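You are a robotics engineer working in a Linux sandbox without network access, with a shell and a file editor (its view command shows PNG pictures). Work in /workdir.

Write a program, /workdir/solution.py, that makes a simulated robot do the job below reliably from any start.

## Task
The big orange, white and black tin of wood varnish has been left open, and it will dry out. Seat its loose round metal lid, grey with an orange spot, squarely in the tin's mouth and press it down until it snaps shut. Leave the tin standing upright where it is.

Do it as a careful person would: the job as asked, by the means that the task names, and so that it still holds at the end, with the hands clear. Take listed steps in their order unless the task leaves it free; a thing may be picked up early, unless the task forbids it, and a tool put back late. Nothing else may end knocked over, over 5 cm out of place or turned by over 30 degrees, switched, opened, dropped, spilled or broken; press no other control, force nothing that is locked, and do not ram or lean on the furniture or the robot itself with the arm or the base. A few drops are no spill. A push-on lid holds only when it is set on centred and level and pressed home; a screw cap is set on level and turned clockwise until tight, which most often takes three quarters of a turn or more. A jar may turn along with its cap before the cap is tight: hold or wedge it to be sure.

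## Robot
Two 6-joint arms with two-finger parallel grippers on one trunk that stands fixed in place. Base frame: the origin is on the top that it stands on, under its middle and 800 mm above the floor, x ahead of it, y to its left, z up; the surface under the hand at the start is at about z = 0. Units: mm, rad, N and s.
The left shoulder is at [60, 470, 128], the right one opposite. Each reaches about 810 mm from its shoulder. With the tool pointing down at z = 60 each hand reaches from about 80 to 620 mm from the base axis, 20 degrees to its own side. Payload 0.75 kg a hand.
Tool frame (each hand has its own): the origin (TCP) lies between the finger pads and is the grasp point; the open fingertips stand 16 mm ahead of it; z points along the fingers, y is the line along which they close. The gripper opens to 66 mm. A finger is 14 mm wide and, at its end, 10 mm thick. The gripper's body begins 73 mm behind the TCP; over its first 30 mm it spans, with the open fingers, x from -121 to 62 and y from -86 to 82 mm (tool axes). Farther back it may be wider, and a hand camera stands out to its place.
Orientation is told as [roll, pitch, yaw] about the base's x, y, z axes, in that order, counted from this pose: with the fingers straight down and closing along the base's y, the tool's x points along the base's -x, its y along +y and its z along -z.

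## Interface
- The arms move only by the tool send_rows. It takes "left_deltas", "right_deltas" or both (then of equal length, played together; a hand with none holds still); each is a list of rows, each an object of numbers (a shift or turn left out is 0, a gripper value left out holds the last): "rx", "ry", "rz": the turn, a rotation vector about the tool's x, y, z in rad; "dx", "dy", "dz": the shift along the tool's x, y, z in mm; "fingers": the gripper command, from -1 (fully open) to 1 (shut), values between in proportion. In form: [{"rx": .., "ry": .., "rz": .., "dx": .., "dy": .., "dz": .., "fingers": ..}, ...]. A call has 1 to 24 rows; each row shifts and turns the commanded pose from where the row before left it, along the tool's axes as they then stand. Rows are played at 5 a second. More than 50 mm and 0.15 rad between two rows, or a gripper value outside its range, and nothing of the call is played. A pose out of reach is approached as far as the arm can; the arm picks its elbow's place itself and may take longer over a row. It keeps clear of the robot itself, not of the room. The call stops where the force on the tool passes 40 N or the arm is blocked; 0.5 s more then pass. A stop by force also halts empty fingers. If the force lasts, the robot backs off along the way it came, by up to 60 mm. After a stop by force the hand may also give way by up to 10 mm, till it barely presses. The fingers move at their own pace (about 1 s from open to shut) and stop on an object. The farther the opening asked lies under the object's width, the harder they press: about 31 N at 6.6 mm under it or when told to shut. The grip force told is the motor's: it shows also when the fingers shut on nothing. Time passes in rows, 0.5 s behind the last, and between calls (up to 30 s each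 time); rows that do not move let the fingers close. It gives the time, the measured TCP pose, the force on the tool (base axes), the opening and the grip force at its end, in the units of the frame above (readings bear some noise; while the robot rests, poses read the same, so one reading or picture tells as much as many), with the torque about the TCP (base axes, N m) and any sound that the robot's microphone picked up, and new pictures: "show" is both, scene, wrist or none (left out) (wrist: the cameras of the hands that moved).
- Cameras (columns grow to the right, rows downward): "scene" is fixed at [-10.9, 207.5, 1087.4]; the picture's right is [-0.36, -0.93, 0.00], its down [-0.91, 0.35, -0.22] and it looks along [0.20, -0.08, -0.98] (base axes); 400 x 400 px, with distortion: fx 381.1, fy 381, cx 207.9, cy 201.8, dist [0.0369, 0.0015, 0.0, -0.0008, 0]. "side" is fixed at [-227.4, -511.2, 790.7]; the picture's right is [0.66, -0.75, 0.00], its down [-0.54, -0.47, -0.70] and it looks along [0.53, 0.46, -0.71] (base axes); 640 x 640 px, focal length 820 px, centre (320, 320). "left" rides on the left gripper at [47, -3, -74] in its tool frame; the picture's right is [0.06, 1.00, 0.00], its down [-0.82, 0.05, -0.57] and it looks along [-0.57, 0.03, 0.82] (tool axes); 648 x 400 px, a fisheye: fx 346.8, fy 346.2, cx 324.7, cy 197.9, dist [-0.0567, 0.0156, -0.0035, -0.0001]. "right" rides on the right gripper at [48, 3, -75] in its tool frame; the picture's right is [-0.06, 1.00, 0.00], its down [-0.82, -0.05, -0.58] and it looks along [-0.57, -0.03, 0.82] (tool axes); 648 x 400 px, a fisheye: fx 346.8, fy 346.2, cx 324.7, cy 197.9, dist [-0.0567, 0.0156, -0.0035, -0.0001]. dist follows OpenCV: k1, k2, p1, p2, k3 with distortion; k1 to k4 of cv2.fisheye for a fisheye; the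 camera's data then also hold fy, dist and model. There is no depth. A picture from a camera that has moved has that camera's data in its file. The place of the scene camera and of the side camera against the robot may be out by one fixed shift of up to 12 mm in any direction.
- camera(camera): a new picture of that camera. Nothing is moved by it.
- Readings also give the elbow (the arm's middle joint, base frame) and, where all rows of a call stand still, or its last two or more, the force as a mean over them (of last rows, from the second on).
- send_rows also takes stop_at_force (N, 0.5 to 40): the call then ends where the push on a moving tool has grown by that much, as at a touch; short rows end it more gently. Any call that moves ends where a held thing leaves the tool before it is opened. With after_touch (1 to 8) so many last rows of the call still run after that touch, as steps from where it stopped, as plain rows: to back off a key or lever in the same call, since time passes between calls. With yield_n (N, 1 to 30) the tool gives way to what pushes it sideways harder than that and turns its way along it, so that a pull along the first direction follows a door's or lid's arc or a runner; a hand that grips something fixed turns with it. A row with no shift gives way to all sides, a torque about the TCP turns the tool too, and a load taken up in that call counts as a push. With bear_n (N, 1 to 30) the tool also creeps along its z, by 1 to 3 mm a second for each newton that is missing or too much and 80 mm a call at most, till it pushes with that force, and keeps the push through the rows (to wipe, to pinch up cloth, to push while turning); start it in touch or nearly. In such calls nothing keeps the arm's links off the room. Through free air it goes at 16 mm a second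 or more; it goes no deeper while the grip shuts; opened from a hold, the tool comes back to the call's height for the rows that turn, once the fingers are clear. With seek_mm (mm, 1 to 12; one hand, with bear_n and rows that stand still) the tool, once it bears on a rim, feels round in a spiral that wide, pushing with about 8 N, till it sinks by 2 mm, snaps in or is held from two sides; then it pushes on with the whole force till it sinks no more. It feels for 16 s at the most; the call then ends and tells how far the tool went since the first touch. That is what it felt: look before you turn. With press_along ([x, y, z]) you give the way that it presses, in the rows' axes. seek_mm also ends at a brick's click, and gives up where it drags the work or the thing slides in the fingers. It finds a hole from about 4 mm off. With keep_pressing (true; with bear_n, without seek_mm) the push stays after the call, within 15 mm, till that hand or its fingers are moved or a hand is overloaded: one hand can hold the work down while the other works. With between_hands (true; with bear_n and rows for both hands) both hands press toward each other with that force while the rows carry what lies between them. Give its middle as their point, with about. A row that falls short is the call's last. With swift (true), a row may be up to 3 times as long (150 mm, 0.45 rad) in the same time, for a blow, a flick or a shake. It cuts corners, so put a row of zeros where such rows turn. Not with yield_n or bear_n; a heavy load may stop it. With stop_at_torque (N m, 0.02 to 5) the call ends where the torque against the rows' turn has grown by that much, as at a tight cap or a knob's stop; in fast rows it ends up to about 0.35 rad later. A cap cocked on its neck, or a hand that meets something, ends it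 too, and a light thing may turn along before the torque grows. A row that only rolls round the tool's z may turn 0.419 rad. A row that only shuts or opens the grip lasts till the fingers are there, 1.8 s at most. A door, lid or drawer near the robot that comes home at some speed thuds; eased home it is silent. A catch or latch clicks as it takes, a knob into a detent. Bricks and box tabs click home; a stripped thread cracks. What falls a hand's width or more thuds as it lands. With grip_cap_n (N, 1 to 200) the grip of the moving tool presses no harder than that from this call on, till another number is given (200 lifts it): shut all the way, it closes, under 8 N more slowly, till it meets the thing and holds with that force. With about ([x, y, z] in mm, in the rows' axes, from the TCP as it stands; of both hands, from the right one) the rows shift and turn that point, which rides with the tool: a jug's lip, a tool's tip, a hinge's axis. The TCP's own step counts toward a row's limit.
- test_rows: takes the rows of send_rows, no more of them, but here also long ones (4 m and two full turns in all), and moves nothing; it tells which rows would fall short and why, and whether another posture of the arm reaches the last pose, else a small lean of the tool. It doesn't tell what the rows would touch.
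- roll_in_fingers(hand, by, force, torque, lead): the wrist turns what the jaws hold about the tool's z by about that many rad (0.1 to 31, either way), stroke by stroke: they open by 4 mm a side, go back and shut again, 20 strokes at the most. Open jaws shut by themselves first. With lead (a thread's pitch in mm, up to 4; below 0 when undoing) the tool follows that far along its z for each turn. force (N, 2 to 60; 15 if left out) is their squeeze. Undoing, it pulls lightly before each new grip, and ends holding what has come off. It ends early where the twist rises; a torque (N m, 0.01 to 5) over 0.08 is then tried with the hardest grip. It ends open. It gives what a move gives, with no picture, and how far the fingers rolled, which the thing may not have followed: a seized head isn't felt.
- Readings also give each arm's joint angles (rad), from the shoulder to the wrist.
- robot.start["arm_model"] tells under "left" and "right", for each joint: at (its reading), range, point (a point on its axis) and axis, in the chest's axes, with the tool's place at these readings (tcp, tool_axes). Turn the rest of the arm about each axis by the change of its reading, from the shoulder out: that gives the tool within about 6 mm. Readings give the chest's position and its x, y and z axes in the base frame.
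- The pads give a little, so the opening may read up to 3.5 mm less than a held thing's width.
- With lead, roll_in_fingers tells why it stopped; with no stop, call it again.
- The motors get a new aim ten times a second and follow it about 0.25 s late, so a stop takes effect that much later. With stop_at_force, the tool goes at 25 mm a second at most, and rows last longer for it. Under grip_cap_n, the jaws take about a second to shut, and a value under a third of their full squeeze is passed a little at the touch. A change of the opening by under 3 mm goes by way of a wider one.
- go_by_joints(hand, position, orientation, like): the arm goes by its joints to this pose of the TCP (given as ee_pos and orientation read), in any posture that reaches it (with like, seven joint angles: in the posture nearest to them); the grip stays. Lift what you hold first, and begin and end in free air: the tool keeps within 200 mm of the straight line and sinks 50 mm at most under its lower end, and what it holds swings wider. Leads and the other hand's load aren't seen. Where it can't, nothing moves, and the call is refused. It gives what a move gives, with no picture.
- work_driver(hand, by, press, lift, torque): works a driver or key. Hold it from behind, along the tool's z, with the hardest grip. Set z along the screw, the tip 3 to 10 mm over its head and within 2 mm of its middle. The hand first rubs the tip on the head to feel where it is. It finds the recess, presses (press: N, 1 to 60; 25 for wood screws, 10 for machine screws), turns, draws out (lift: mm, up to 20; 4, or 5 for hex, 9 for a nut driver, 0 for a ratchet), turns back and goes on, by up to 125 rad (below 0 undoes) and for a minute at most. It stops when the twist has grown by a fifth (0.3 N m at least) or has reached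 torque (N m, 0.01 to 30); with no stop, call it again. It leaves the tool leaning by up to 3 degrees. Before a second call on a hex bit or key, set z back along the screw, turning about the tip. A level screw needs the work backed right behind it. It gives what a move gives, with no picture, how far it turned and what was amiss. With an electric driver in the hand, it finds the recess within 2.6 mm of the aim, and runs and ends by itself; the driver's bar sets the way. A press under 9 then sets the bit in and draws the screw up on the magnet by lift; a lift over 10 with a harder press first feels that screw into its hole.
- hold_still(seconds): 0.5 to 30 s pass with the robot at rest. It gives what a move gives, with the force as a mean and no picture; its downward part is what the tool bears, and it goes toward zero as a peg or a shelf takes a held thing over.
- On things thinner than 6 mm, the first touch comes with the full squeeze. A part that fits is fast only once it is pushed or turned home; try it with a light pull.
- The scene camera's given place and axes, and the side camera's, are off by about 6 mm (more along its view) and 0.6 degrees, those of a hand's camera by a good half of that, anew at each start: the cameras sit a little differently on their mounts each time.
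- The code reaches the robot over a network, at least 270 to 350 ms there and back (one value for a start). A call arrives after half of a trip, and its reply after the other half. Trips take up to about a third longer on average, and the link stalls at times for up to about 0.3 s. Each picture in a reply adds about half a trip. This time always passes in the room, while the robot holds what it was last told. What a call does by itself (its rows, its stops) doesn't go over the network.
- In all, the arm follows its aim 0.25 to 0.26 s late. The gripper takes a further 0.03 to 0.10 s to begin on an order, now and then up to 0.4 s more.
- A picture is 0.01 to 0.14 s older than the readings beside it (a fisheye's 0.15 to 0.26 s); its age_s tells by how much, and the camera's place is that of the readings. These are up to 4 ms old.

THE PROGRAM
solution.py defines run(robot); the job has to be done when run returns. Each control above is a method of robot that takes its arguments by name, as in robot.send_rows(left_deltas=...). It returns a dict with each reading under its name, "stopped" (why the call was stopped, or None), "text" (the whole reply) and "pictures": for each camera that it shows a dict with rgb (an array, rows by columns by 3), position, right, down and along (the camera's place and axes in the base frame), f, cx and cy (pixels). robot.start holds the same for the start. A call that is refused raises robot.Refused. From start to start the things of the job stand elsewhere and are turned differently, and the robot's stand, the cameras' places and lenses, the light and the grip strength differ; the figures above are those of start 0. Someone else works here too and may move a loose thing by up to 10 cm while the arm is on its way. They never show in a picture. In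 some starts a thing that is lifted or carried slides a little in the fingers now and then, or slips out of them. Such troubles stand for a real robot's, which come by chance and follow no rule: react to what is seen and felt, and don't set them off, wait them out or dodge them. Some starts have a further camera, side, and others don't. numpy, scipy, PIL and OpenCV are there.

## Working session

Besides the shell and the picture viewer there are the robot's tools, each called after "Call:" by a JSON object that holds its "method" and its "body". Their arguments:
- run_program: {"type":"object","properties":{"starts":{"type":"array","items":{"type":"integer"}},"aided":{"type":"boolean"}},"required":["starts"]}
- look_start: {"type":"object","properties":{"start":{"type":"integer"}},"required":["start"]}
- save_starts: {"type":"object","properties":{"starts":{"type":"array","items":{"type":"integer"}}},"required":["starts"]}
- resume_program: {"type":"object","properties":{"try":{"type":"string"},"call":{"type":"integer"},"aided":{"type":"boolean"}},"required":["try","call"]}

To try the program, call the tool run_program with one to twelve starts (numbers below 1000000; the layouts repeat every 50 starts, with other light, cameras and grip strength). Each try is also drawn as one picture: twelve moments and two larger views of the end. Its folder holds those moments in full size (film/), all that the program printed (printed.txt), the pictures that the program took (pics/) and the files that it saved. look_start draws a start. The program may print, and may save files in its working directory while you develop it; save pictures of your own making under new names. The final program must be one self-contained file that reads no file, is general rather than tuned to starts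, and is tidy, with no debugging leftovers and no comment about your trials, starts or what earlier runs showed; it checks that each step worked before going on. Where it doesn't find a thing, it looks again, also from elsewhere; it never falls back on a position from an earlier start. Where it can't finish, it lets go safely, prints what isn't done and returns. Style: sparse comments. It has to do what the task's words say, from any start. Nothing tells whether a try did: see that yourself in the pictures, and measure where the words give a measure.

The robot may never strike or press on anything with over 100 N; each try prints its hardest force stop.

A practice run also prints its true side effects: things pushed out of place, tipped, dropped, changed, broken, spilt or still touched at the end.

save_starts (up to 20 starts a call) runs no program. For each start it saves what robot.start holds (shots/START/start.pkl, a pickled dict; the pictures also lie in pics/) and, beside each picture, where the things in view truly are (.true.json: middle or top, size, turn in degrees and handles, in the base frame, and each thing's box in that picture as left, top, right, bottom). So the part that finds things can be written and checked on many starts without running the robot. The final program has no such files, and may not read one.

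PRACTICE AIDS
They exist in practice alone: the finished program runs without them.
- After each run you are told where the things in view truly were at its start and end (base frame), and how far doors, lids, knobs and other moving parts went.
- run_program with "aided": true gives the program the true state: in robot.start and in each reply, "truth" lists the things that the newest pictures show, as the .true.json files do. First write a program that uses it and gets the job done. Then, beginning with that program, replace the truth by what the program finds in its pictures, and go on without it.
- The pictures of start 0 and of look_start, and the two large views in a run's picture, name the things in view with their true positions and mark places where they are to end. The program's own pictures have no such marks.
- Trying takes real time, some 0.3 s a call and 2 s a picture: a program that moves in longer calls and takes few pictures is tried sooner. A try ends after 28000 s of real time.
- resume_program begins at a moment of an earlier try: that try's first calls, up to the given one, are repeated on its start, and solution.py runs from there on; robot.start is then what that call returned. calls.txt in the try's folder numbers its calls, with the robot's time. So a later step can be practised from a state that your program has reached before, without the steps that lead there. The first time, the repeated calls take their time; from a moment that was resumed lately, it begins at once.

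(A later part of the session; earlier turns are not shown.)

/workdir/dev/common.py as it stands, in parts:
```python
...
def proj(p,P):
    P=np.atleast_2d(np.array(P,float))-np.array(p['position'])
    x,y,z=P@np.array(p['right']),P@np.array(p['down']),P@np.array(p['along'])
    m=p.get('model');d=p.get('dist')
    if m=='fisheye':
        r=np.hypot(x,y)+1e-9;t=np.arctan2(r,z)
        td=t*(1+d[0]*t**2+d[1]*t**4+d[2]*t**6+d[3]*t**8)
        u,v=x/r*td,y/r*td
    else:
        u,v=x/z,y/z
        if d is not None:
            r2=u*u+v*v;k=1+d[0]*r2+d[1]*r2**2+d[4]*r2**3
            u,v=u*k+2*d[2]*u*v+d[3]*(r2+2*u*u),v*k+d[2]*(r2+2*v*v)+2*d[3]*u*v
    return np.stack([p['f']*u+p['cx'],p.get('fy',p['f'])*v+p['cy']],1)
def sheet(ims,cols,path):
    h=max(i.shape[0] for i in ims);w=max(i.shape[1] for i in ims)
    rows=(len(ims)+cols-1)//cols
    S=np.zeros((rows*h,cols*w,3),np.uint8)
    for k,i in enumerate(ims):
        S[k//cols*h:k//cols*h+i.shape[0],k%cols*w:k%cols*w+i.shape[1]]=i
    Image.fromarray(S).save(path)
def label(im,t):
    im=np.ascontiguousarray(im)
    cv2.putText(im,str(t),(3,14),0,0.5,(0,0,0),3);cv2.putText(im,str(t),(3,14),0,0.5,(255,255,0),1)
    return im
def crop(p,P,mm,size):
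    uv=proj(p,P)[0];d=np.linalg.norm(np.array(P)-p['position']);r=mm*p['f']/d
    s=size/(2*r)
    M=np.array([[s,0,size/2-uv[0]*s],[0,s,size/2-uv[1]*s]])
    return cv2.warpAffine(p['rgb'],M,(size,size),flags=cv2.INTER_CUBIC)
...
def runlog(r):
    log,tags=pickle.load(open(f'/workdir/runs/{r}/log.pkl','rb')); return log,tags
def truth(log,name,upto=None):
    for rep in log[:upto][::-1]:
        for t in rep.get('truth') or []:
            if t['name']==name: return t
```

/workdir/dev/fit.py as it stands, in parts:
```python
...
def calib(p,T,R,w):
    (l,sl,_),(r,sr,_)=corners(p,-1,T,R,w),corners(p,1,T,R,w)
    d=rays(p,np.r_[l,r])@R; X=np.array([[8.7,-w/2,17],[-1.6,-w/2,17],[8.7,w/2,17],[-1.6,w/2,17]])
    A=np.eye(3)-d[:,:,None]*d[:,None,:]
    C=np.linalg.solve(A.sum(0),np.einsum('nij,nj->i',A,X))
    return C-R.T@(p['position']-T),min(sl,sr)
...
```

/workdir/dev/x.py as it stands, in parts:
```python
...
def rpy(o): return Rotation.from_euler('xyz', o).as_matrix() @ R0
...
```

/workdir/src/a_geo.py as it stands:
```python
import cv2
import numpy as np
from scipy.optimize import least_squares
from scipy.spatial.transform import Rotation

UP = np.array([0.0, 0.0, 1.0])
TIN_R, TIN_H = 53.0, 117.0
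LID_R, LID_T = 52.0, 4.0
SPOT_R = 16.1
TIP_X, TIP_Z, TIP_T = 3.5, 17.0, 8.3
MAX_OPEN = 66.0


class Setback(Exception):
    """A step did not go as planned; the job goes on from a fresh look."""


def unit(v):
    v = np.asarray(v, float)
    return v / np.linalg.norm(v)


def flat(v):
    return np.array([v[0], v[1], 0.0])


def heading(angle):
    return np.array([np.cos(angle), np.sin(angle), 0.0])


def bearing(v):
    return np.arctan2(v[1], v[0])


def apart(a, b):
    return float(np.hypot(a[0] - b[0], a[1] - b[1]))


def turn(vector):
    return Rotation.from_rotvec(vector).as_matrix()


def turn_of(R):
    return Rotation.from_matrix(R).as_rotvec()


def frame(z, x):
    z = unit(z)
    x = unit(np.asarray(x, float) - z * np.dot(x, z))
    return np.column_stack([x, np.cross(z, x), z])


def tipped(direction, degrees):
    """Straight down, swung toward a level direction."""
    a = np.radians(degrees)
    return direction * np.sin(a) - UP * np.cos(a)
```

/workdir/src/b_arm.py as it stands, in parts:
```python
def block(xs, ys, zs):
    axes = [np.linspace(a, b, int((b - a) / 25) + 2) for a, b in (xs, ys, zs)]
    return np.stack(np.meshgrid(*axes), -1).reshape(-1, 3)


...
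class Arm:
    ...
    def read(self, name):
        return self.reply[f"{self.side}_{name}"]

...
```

View /workdir/dev/v.png

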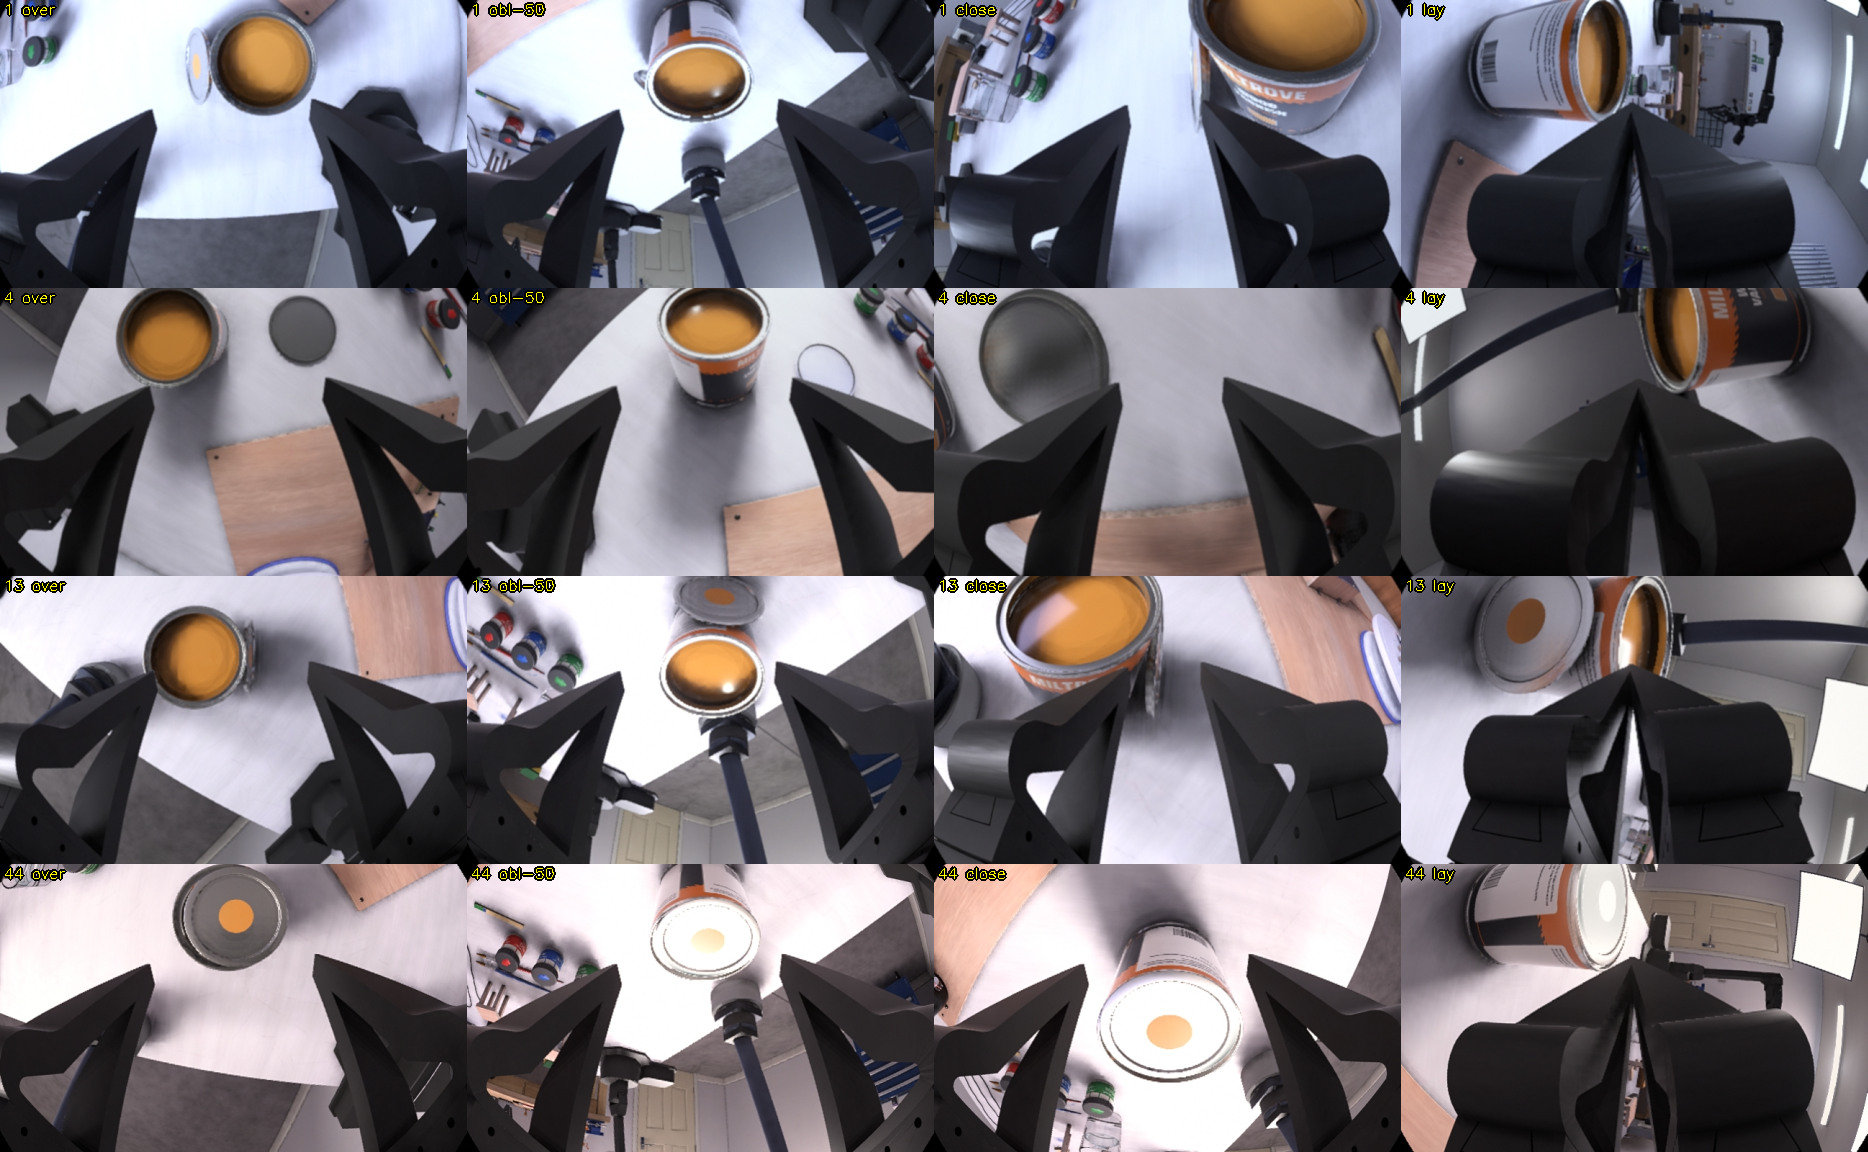

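```bash
cd /workdir/dev; cat > l4.py <<'E'
from common import *
ims=[]
for s,t in ((1,'over'),(4,'obl-50'),(1,'lay'),(24,'lay'),(49,'obl-50'),(49,'over')):
    log,tags=runlog(f'017_start{s}'); p=log[tags[t]]['pictures']['right']
    c=np.array(truth(log,'wood varnish tin')['centre'])+[0,0,20]
    ims.append(label(crop(p,c,95,520),f'{s} {t}'))
sheet(ims,3,'v.png')
E
rm -f v.png; python3 l4.py
```

```text
(no output)
```

View /workdir/dev/v.png

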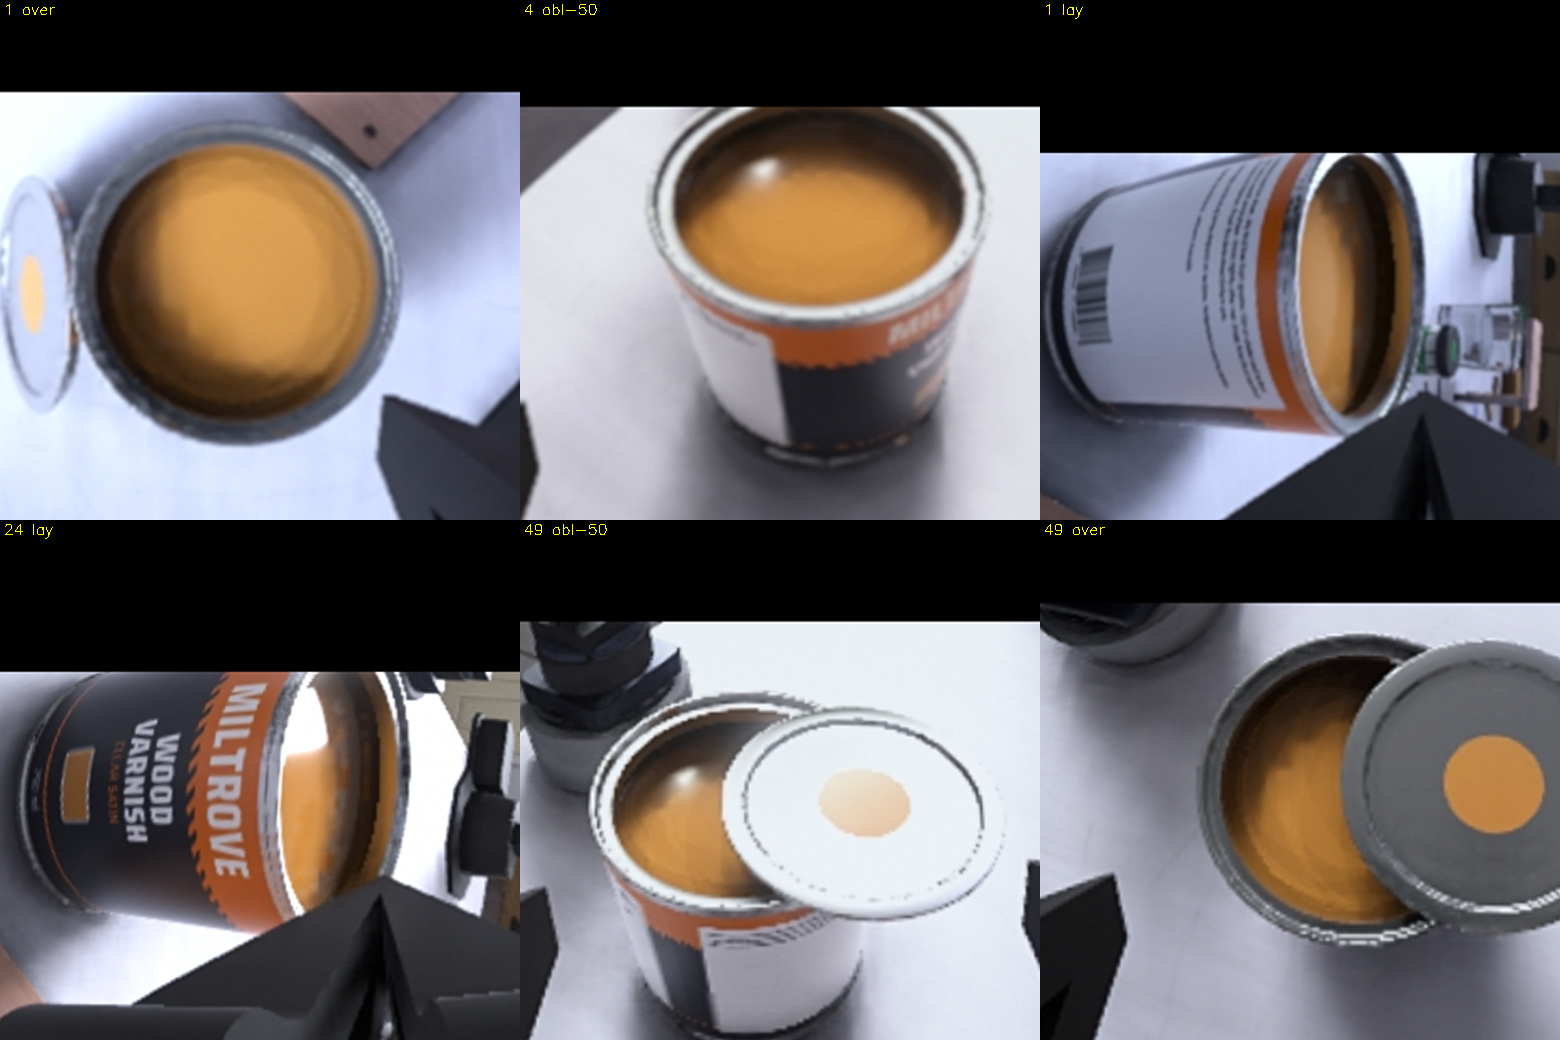

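```bash
cd /workdir; cat > src/c_see.py <<'E'
def sample(image, uv):
    spots = uv.reshape(-1, 2).astype(np.float32)
    spots = np.pad(spots, ((0, -len(spots) % 1024), (0, 0))).reshape(-1, 1024, 2)
    values = cv2.remap(image, spots, None, cv2.INTER_LINEAR, borderMode=cv2.BORDER_REPLICATE)
    return values.ravel()[:uv.size // 2].reshape(uv.shape[:-1])


class View:
    """A picture with its camera, and the parts of it that nothing covers."""

    def __init__(self, picture, origin=None, skew=np.eye(3)):
        self.origin = np.array(picture["position"], float) if origin is None else origin
        self.axes = skew @ np.array([picture["right"], picture["down"], picture["along"]]).T
        self.focal = np.array([picture["f"], picture.get("fy", picture["f"])])
        self.middle = np.array([picture["cx"], picture["cy"]])
        self.dist = np.array(picture.get("dist", [0] * 5), float)
        self.fisheye = picture.get("model") == "fisheye"
        rgb = cv2.GaussianBlur(picture["rgb"].astype(np.float32), (0, 0), 0.7)
        self.light = np.log(rgb.mean(2) + 15) / 0.25
        self.warm = (rgb[..., 0] - rgb[..., 2]) / 35
        self.open = np.pad(np.ones_like(self.warm)[2:-2, 2:-2], 2)

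    def project(self, points):
        x, y, z = np.moveaxis((points - self.origin) @ self.axes, -1, 0)
        k = self.dist
        if self.fisheye:
            r = np.hypot(x, y) + 1e-9
            t = np.minimum(np.arctan2(r, z), 1.4)
            gain = t * np.polyval([k[3], k[2], k[1], k[0], 1], t * t) / r
            u, v = x * gain, y * gain
        else:
            x, y = x / z, y / z
            r = x * x + y * y
            gain = np.polyval([k[4], k[1], k[0], 1], r)
            u = x * gain + 2 * k[2] * x * y + k[3] * (r + 2 * x * x)
            v = y * gain + 2 * k[3] * x * y + k[2] * (r + 2 * y * y)
        return np.stack([u, v], -1) * self.focal + self.middle

    def without(self, points, margin=2):
        view = copy.copy(self)
        view.open = self.open.copy()
        hull = cv2.convexHull(self.project(points).round().astype(np.int32))
        cv2.fillConvexPoly(view.open, hull, 0)
        cv2.polylines(view.open, [hull], True, 0, 2 * margin)
        return view

    def contrast(self, shape, inner, outer):
        warm = sample(self.warm, inner) - sample(self.warm, outer)
        light = sample(self.light, outer) - sample(self.light, inner)
        kind = shape.kind.reshape((-1,) + (1,) * (inner.ndim - 1 - shape.axis))
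        return np.where(kind == WARM, warm, np.where(kind == DARK, light, np.abs(light)))
E
cat > src/c_see.py <<'E'
WARM, DARK, ANY = range(3)  # an edge's inner side is more orange, is darker, or just differs
Edges = namedtuple("Edges", "at along across kind")
Found = namedtuple("Found", "centre normal score")


def ring(radius, height, kind, angles=np.arange(48) * np.pi / 24, rise=0.0):
    out = np.stack([np.cos(angles), np.sin(angles), 0 * angles], 1)
    across = out * np.cos(rise) + UP * np.sin(rise)
    return Edges(out * radius + UP * height, np.cross(UP, out), across, np.full(len(out), kind))


def joined(parts):
    return Edges(*(np.concatenate(field) for field in zip(*parts)))


def tin_edges(eye):
    """The edges that the tin shows to an eye, both counted from the middle of its mouth."""
    toward, away = bearing(eye), np.hypot(eye[0], eye[1])
    half = np.arccos(min(1, TIN_R / away))
    parts = [ring(MOUTH_R, 0, WARM), ring(RIM_R, RIM_Z, ANY, toward + np.linspace(half, 2 * np.pi - half, 32))]
    if away - TIN_R > 0.2 * eye[2]:
        near = toward + np.linspace(-half, half, 24) * 0.85
        parts += [ring(BODY_R, BAND_Z, WARM, near, np.pi / 2), ring(FOOT_R, 1 - TIN_H, ANY, near[::2], -np.pi / 4)]
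        for height in np.linspace(-12, 12 - TIN_H, 8):
            sides = ring(BODY_R, height, ANY, toward + np.array([-half, half]))
            parts.append(sides._replace(along=np.array([UP, UP])))
    return joined(parts)


def lid_edges(spot, outline=ANY):
    return joined([ring(EDGE_R, 0, outline)] + [ring(SPOT_R, SPOT_Z, WARM)] * spot)


def sample(image, uv):
    spots = uv.reshape(-1, 2).astype(np.float32)
    spots = np.pad(spots, ((0, -len(spots) % 1024), (0, 0))).reshape(-1, 1024, 2)
    values = cv2.remap(image, spots, None, cv2.INTER_LINEAR, borderMode=cv2.BORDER_REPLICATE)
    return values.ravel()[:uv.size // 2].reshape(uv.shape[:-1])


class View:
    """A picture with its camera, and the parts of it that nothing covers."""

    def __init__(self, picture, shift=0.0, skew=np.eye(3), pivot=0.0):
        self.eye = pivot + skew @ (np.array(picture["position"], float) - pivot) + shift
        self.axes = skew @ np.array([picture["right"], picture["down"], picture["along"]]).T
        self.focal = np.array([picture["f"], picture.get("fy", picture["f"])])
        self.middle = np.array([picture["cx"], picture["cy"]])
        self.dist = np.array(picture.get("dist", [0] * 5), float)
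        self.fisheye = picture.get("model") == "fisheye"
        rgb = cv2.GaussianBlur(picture["rgb"].astype(np.float32), (0, 0), 0.7)
        self.light = np.log(rgb.mean(2) + 15) / 0.25
        self.warm = (rgb[..., 0] - rgb[..., 2]) / 30
        self.open = np.pad(np.ones_like(self.warm)[2:-2, 2:-2], 2)

    def project(self, points):
        x, y, z = np.moveaxis((points - self.eye) @ self.axes, -1, 0)
        k = self.dist
        if self.fisheye:
            r = np.hypot(x, y) + 1e-9
            t = np.minimum(np.arctan2(r, z), 1.4)
            gain = t * np.polyval([k[3], k[2], k[1], k[0], 1], t * t) / r
            u, v = x * gain, y * gain
        else:
            x, y = x / z, y / z
            r = x * x + y * y
            gain = np.polyval([k[4], k[1], k[0], 1], r)
            u = x * gain + 2 * k[2] * x * y + k[3] * (r + 2 * x * x)
            v = y * gain + 2 * k[3] * x * y + k[2] * (r + 2 * y * y)
        return np.stack([u, v], -1) * self.focal + self.middle

    def shows(self, points):
        return sample(self.open, self.project(points)) > 0.5

    def without(self, points, margin=2):
        view = copy.copy(self)
        view.open = self.open.copy()
        hull = cv2.convexHull(self.project(points).round().astype(np.int32))
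        cv2.fillConvexPoly(view.open, hull, 0)
        cv2.polylines(view.open, [hull], True, 0, 2 * margin)
        return view

    def contrast(self, kind, inner, outer):
        warm = sample(self.warm, inner) - sample(self.warm, outer)
        light = sample(self.light, outer) - sample(self.light, inner)
        return np.where(kind == WARM, warm, np.where(kind == DARK, light, np.abs(light)))

    def scores(self, edges, centres, axes, reach):
        """How well the edges show, from 0 to 1, at each of many poses."""
        at = centres[:, None] + edges.at @ np.swapaxes(axes, -1, -2)
        across = reach * edges.across @ np.swapaxes(axes, -1, -2)
        inner, outer = self.project(at - across), self.project(at + across)
        seen = sample(self.open, (inner + outer) / 2) > 0.5
        votes = np.clip(self.contrast(edges.kind, inner, outer), -1, 1)
        votes = np.where(edges.kind == ANY, 1.5 * votes - 0.5, votes)
        return (votes * seen).sum(1) / np.maximum(seen.sum(1) + 4, 0.5 * len(edges.at))

    def search(self, edges, centres, normals=UP[None], reach=3.0):
        axes = np.array([frame(n, [1, 0.1, 0.2]) for n in normals])
        scores = self.scores(edges, centres, axes, reach)
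        best = scores.argmax()
        return Found(centres[best], normals[best % len(normals)], scores[best])

    def fit(self, edges, guess, lean=0.05, reaches=(5, 3, 2, 1.5, 1.5)):
        """Refines a place and a normal against the edges near where they should be."""
        base, x = frame(guess.normal, [1, 0.1, 0.2]), np.r_[guess.centre, 0, 0]
        units = np.array([1, 1, 1, 0.01, 0.01])
        prior = np.r_[[1 / 20] * 3, [1 / lean] * 2]

        def pixels(x, offset=0.0):
            return self.project(x[:3] + (edges.at + offset) @ (base @ turn([x[3], x[4], 0])).T)

        for reach in reaches:
            uv = pixels(x)
            along = pixels(x, edges.along) - uv
            normal = along[:, ::-1] * [1, -1] / np.linalg.norm(along, axis=1, keepdims=True)
            normal *= np.sign(((pixels(x, edges.across) - uv) * normal).sum(1))[:, None]
            width = max(1.5, reach * self.focal[0] / np.linalg.norm(x[:3] - self.eye))
            steps = np.arange(-width, width, 0.25)
            line = uv[:, None] + normal[:, None] * steps[:, None]
            strength = self.contrast(edges.kind[:, None], line - normal[:, None], line + normal[:, None])
            best = (strength * np.exp(-0.5 * (steps / width) ** 2)).argmax(1)
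            target = line[np.arange(len(uv)), best]
            trust = np.clip(strength[np.arange(len(uv)), best] * 2 - 0.3, 0, 1) * (sample(self.open, target) > 0.5)
            trust *= np.where(edges.kind == WARM, 4, 1)
            slopes = np.stack([((pixels(x + d) - uv) * normal).sum(1) for d in np.diag(units)], 1) / units
            step = np.zeros(5)
            for _ in range(6):
                miss = steps[best] - slopes @ step
                weighted = slopes.T * trust / (1 + (miss / max(0.5, width / 4)) ** 2)
                step = np.linalg.solve(weighted @ slopes + np.diag(prior ** 2),
                                       weighted @ steps[best] - prior ** 2 * (x - np.r_[guess.centre, 0, 0]))
            x = x + step
        axes = base @ turn([x[3], x[4], 0])
        reach = max(1.5, 2 * np.linalg.norm(x[:3] - self.eye) / self.focal[0])
        return Found(x[:3], axes[:, 2], self.scores(edges, x[None, :3], axes, reach)[0])


def grid(middle, half, step, heights=(0,)):
    side = np.arange(-half, half + 1, step)
    points = np.stack(np.meshgrid(side, side, heights), -1).reshape(-1, 3)
    return middle + points[np.hypot(points[:, 0], points[:, 1]) <= half]


E
python3 - <<'E'
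s=open('/workdir/src/a_geo.py').read()
s=s.replace('import cv2\n','import copy\nfrom collections import namedtuple\n\nimport cv2\n').replace('from scipy.optimize import least_squares\n','')
s=s.replace('SPOT_R = 16.1\n','SPOT_R, SPOT_Z, EDGE_R = 16.1, 0.0, 50.5\nMOUTH_R, RIM_R, BODY_R, FOOT_R = 45.5, 53.3, 52.0, 53.0\nRIM_Z, BAND_Z = -1.5, -5.5\n')
open('/workdir/src/a_geo.py','w').write(s)
E
cd dev; cat > lib.py <<'E'
from common import *
for f in ('../src/a_geo.py','../src/b_arm.py','../src/c_see.py','x.py','fit.py'): exec(open(f).read())
STARTS=(1,4,6,13,16,19,24,25,44,49)
def handview(rep,delta):
    R=rpy(rep['right_orientation']); T=np.array(rep['right_ee_pos']); w=rep['right_opening']
    v=View(rep['pictures']['right'],R@delta)
    for s in (-1,1):
        f=[(x,s*y,17-d) for d in (0,45) for x in (-2-.17*d,9+.33*d) for y in (w/2,w/2+2+.55*d)]
        v=v.without(T+np.array(f)@R.T,4)
        v=v.without(T+block((-20,25),(0,70),(-60,-35))@np.diag([1,s,1])@R.T+R[:,1]*s*w/2,4)
    return v
def draw(im,v,e,f,col,k=1):
    P=f.centre+e.at@frame(f.normal,[1,.1,.2]).T
    for u,ok in zip(v.project(P),v.shows(P)):
        if ok: cv2.circle(im,tuple(int(round((a+.5)*k-.5)) for a in u),1,col,-1)
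def lidnormal(t,tin):
    if t['tilt']<5 or t['tilt']>175: return UP
    u=unit(flat(np.array(t['centre'])-tin)); a=np.radians(t['tilt']); return u*np.sin(a)+UP*np.cos(a)
E
cat > l5.py <<'E'
from lib import *
import time
ims=[]
for s in STARTS:
    log,tags=runlog(f'017_start{s}'); st=log[0]
    delta,q=calib(st['pictures']['right'],np.array(st['right_ee_pos']),rpy(st['right_orientation']),66)
    top=flat(truth(log,'wood varnish tin')['centre'])+UP*117; L=truth(log,'lid')
    for t in tags:
        rep=log[tags[t]]; v=handview(rep,delta); t0=time.time()
        e=tin_edges(v.eye-top)
        g=v.search(e,grid(top,30,3,np.arange(-18,19,6.)),reach=2.5)
        e=tin_edges(v.eye-g.centre); f=v.fit(e,g)
        print(s,t,'%.2f %.2f'%(g.score,f.score),f.centre-top,np.degrees(f.normal[:2]),'%.2fs'%(time.time()-t0))
        if s in (1,4,49,44) and t in ('over','obl-50','close','lay'):
            im=cv2.resize(rep['pictures']['right']['rgb'],None,fx=2,fy=2,interpolation=cv2.INTER_CUBIC); im[cv2.resize(v.open,None,fx=2,fy=2)<.5]//=np.array([1,1,3],np.uint8)
            draw(im,v,e,f,(0,255,0),2); u=np.clip(v.project(f.centre-UP*30)*2,[230,190],[1296-230,800-190]).astype(int)
            ims.append(label(im[u[1]-190:u[1]+190,u[0]-230:u[0]+230],f'{s} {t}'))
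sheet(ims,4,'v.png')
E
rm -f v.png; python3 l5.py
```

```text
1 first 0.82 0.81 [ 2.1 11.   0.8] [ 0.8 -1.4] 0.12s
1 over 0.89 0.79 [-3.5 10.5 -2.5] [ 0.3 -2.3] 0.10s
1 obl-50 0.71 0.72 [ 4.3  6.1 -5.7] [-2.  -1.6] 0.18s
1 obl30 0.83 0.77 [ 2.   9.6 -6. ] [-1.  -3.2] 0.14s
1 close 0.76 0.85 [-7.8  1.9 -7.5] [ 2.4 -0.3] 0.13s
1 lay 0.75 0.65 [  3.4   6.6 -13.6] [-1.4 -0.1] 0.12s
4 first 0.85 0.83 [-3.6 17.2 -1.7] [2.1 0. ] 0.10s
4 over 0.81 0.77 [-2.5 14.5 -4.7] [ 2.8 -2.8] 0.10s
4 obl-50 0.66 0.64 [ 6.2 10.4 -5. ] [-1.3 -3.2] 0.17s
4 obl30 0.84 0.65 [-3.8 14.3 -8.3] [-0.2 -2.5] 0.16s
4 close 0.12 0.11 [ -0.5   0.6 -12.2] [-1.  -0.2] 0.17s
4 lay 0.78 0.62 [  0.5  10.9 -11. ] [-2.  -1.4] 0.16s
6 first 0.52 0.37 [ 21.2 -27.3  -4.7] [-0.5 -0.2] 0.10s
6 over 0.51 0.49 [  9.3 -10.4  -1.6] [-0.7  2.9] 0.10s
6 obl-50 0.37 0.40 [  3.9 -12.4  -8.1] [-2.7  2.7] 0.15s
6 close 0.43 0.32 [  7.1 -11.6  -8. ] [ 2.5 -1. ] 0.16s
6 lay 0.39 0.40 [ -0.6  -8.8 -10.4] [ 4.4 -1.6] 0.17s
13 first 0.91 0.88 [-27.4   7.4  14. ] [ 5.1 -0.4] 0.10s
13 over 0.85 0.82 [-25.5  -6.   -1.4] [3.3 1.3] 0.10s
13 obl-50 0.52 0.43 [-17.1  12.    7.7] [2.8 3.4] 0.16s
13 obl30 0.73 0.65 [-16.9  -1.   -0.8] [-0.5 -5.1] 0.16s
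13 close 0.70 0.74 [ 11.5 -29.4 -18.6] [ 4.8 -0.2] 0.16s
13 lay 0.47 0.29 [11.6  0.6  5.8] [-2.6 -2.9] 0.14s
16 first 0.85 0.85 [-7.4 -1.   4.5] [-0.1 -0.1] 0.09s
16 over 0.93 0.90 [1.4 0.3 0.9] [1.9 0.2] 0.10s
16 obl-50 0.70 0.74 [2.6 1.4 3.7] [1.7 1.6] 0.14s
16 obl30 0.76 0.73 [-3.   1.   1.5] [1.3 1.3] 0.15s
16 close 0.13 0.10 [  2.   27.6 -12.5] [0.1 0.3] 0.15s
16 lay 0.63 0.58 [2.9 8.8 1.2] [3.8 1.1] 0.16s
19 first 0.86 0.85 [-13.1 -11.4   1.5] [ 1.1 -0. ] 0.09s
19 over 0.85 0.83 [-10.6 -13.5  -1.9] [3.  0.3] 0.09s
19 obl-50 0.66 0.65 [ 0.   6.9 14.3] [-0.5 -6.3] 0.14s
19 obl30 0.72 0.79 [-3.8 -2.5  8.1] [ 3.5 -4. ] 0.12s
19 close 0.11 0.09 [ -3.1 -28.    4.2] [-0.2 -0.2] 0.13s
19 lay 0.52 0.51 [ 4.3 11.7 11.6] [-2.1 -7. ] 0.13s
24 first 0.93 0.87 [-5.8  5.2  3.3] [ 0.8 -0.2] 0.10s
24 over 0.93 0.83 [-7.2 -0.4 -3.5] [ 0.9 -0.4] 0.10s
24 obl-50 0.74 0.68 [0.8 2.9 0.6] [1.4 0.2] 0.15s
24 obl30 0.77 0.66 [-1.8  3.5 -0.3] [ 0.1 -0.1] 0.15s
24 close 0.14 0.11 [-15.3 -20.9 -18.9] [-0.   0.7] 0.15s
24 lay 0.69 0.67 [ 3.7  7.2 -1.9] [ 2.5 -0.1] 0.13s
25 first 0.84 0.81 [ 10.3 -11.2  -3.9] [1.1 1.3] 0.11s
25 over 0.85 0.85 [10.7 -7.3 -3.1] [1.6 2.6] 0.12s
25 obl-50 0.59 0.74 [ -7.4 -11.4 -12.9] [4.3 5.4] 0.21s
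25 obl30 0.55 0.64 [ 5.8 -9.4 -3.4] [-1.1  5.9] 0.18s
25 close 0.77 0.72 [ -5.5   3.4 -12.7] [-1.7  5.8] 0.17s
25 lay 0.59 0.59 [-15.4  -2.4 -11.5] [4.1 4. ] 0.17s
44 first 0.39 0.34 [ 4.6  6.3 -4.8] [1.2 1.5] 0.11s
44 over 0.38 0.34 [ 3.   5.8 -2.8] [-0.5  1.6] 0.10s
44 obl-50 0.35 0.28 [  2.6   3.  -14.3] [-3.7  0.4] 0.18s
44 obl30 0.55 0.49 [ 4.6  5.  -3.1] [0.3 0.6] 0.17s
44 close 0.35 0.47 [ 1.9  2.1 -7.5] [-0.9 -1.5] 0.13s
44 lay 0.48 0.42 [ -2.6   3.7 -10.8] [0.1 0.1] 0.12s
49 first 0.54 0.53 [27.1 10.4  4.1] [-0.8  1.2] 0.10s
49 over 0.52 0.49 [21.4 -0.9 -8.6] [-0.9  1.3] 0.08s
49 obl-50 0.29 0.32 [ -7.8 -17.8 -37.4] [-2.1  0.8] 0.18s
49 close 0.10 0.07 [19.7 12.2 48.8] [-1.1 -0.7] 0.12s
49 lay 0.15 0.13 [ -7.8 -20.7 -18.5] [3.3 0.5] 0.16s
```

View /workdir/dev/v.png

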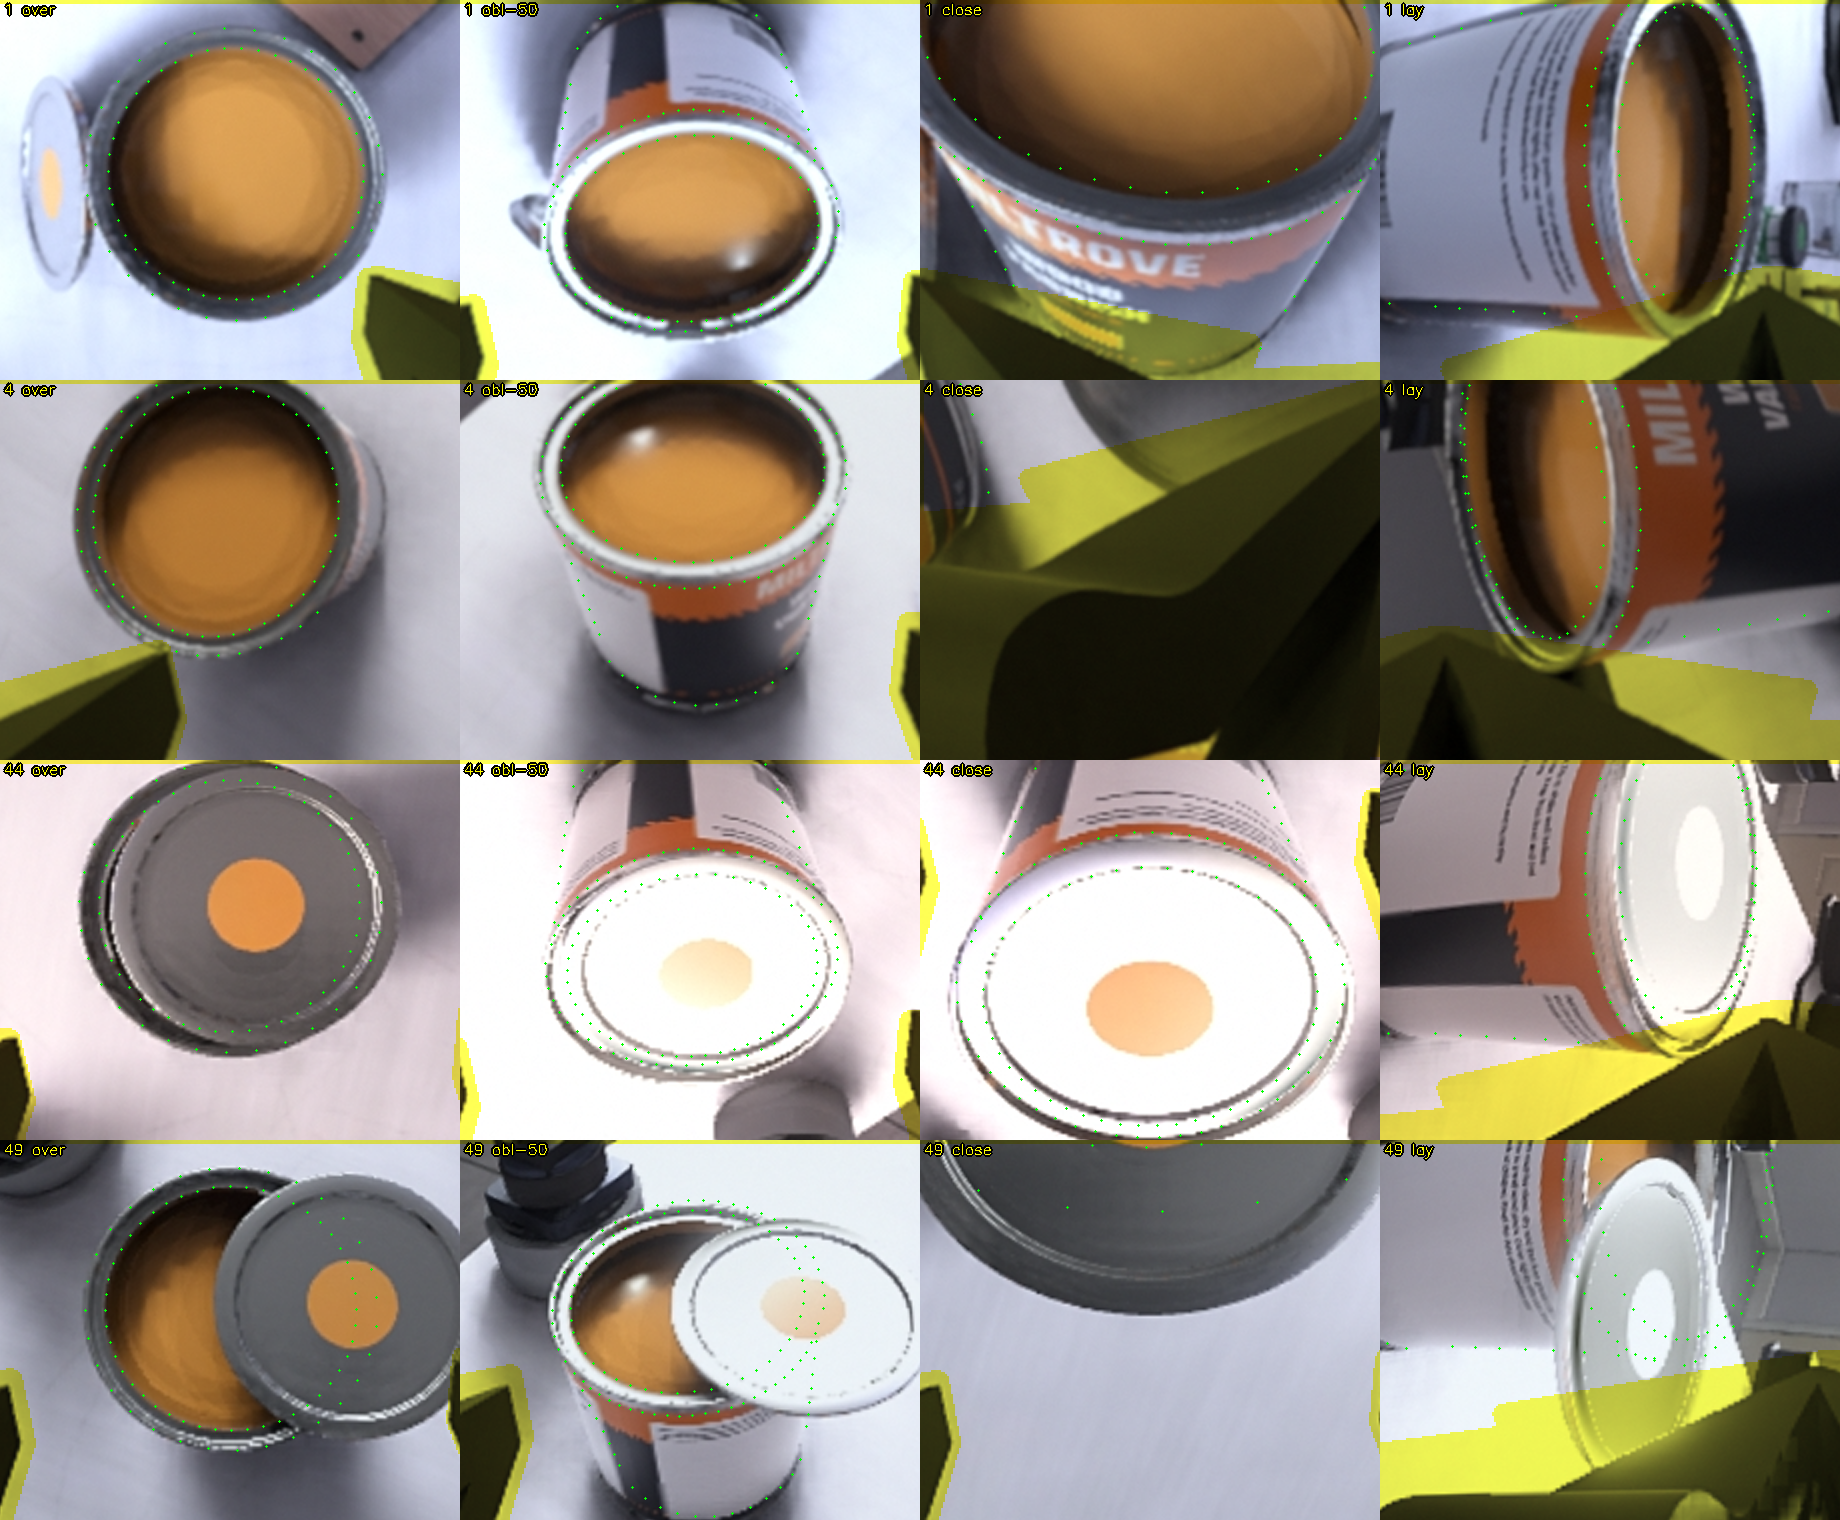

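```bash
cd /workdir/dev; cat > l6.py <<'E'
from lib import *
from scipy.optimize import least_squares
import pickle
G=globals()
names=['MOUTH_R','RIM_Z','BODY_R','BAND_Z','FOOT_R']
D=[]
def targets(v,e,f):
    B=frame(f.normal,[1,.1,.2]); P=f.centre+e.at@B.T; uv=v.project(P); al=v.project(P+e.along@B.T)-uv
    n=al[:,::-1]*[1,-1]/np.linalg.norm(al,axis=1,keepdims=True); n*=np.sign(((v.project(P+e.across@B.T)-uv)*n).sum(1))[:,None]
    st=np.arange(-4,4,.1); line=uv[:,None]+n[:,None]*st[:,None]
    s=v.contrast(e.kind[:,None],line-n[:,None],line+n[:,None]); b=(s*np.exp(-.5*(st/4)**2)).argmax(1); i=np.arange(len(uv))
    return line[i,b],n,(s[i,b]>.5)&(sample(v.open,line[i,b])>.5)
RIM_R=53.
for s in (1,4,13,16,19,24,25):
    log,tags=runlog(f'017_start{s}'); st=log[0]
    delta,q=calib(st['pictures']['right'],np.array(st['right_ee_pos']),rpy(st['right_orientation']),66)
    top=flat(truth(log,'wood varnish tin')['centre'])+UP*117
    for t in tags:
        if s in (13,25) and t!='over': continue
        rep=log[tags[t]]; v=handview(rep,delta)
        g=v.search(tin_edges(v.eye-top),grid(top,36,3,np.arange(-18,19,6.)),reach=2.5)
        eye=v.eye-g.centre; f=v.fit(tin_edges(eye),g)
        if f.score>.5: D.append([v,frame(f.normal,[1,.1,.2]).T@(v.eye-f.centre),f])
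print(len(D))
for it in range(3):
    T=[targets(v,tin_edges(eye),f) for v,eye,f in D]
    def res(x):
        for n,a in zip(names,x): G[n]=a
        out=[]
        for k,((v,eye,f),(q,n,ok)) in enumerate(zip(D,T)):
            y=x[5+5*k:10+5*k]; e=tin_edges(eye)
            r=((v.project(f.centre+y[:3]+e.at@(frame(f.normal,[1,.1,.2])@turn([y[3]/100,y[4]/100,0])).T)-q)*n).sum(1)*ok
            out+= [r,y[3:]*.1]
        return np.concatenate(out)
    x=least_squares(res,np.r_[[G[n] for n in names],np.zeros(5*len(D))],loss='cauchy',f_scale=.6,max_nfev=12).x; r=res(x)
    print(dict(zip(names,x[:5].round(2))),np.median(np.abs(r[r!=0])).round(3))
    for k,d in enumerate(D):
        y=x[5+5*k:10+5*k]; f=d[2]; d[2]=Found(f.centre+y[:3],(frame(f.normal,[1,.1,.2])@turn([y[3]/100,y[4]/100,0]))[:,2],0)
E
time python3 l6.py
```

```text
28
{'MOUTH_R': np.float64(74.47), 'RIM_Z': np.float64(0.55), 'BODY_R': np.float64(19.7), 'BAND_Z': np.float64(-43.56), 'FOOT_R': np.float64(84.97)} 0.425
{'MOUTH_R': np.float64(59256.92), 'RIM_Z': np.float64(31652.92), 'BODY_R': np.float64(38688.97), 'BAND_Z': np.float64(58266.04), 'FOOT_R': np.float64(26645.8)} 0.431
{'MOUTH_R': np.float64(69931653.69), 'RIM_Z': np.float64(127220738.12), 'BODY_R': np.float64(-14926979.65), 'BAND_Z': np.float64(-23887415.99), 'FOOT_R': np.float64(43708394.81)} 0.426
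real	3m30.669s
user	3m29.150s
sys	0m1.350s
```

```bash
cd /workdir/dev; sed -i 's/^G=globals()/G=tin_edges.__globals__/; s/^RIM_R=53./G["RIM_R"]=53./' l6.py; python3 - <<'E'
s=open('l6.py').read()
s=s.replace("    x=least_squares(res,","""    m=[len(t[0])+2 for t in T]; S=np.zeros((sum(m),5+5*len(D))); S[:,:5]=1
    for k in range(len(D)): S[sum(m[:k]):sum(m[:k+1]),5+5*k:10+5*k]=1
    x=least_squares(res,""").replace("max_nfev=12","max_nfev=25,jac_sparsity=S")
open('l6.py','w').write(s)
E
time python3 l6.py
```

```text
28
{'MOUTH_R': np.float64(45.74), 'RIM_Z': np.float64(-0.28), 'BODY_R': np.float64(51.8), 'BAND_Z': np.float64(-4.35), 'FOOT_R': np.float64(52.11)} 0.376
{'MOUTH_R': np.float64(45.74), 'RIM_Z': np.float64(0.26), 'BODY_R': np.float64(51.84), 'BAND_Z': np.float64(-3.85), 'FOOT_R': np.float64(51.9)} 0.348
{'MOUTH_R': np.float64(45.71), 'RIM_Z': np.float64(0.86), 'BODY_R': np.float64(51.9), 'BAND_Z': np.float64(-3.62), 'FOOT_R': np.float64(51.81)} 0.34
real	0m44.212s
user	0m43.077s
sys	0m1.296s
```

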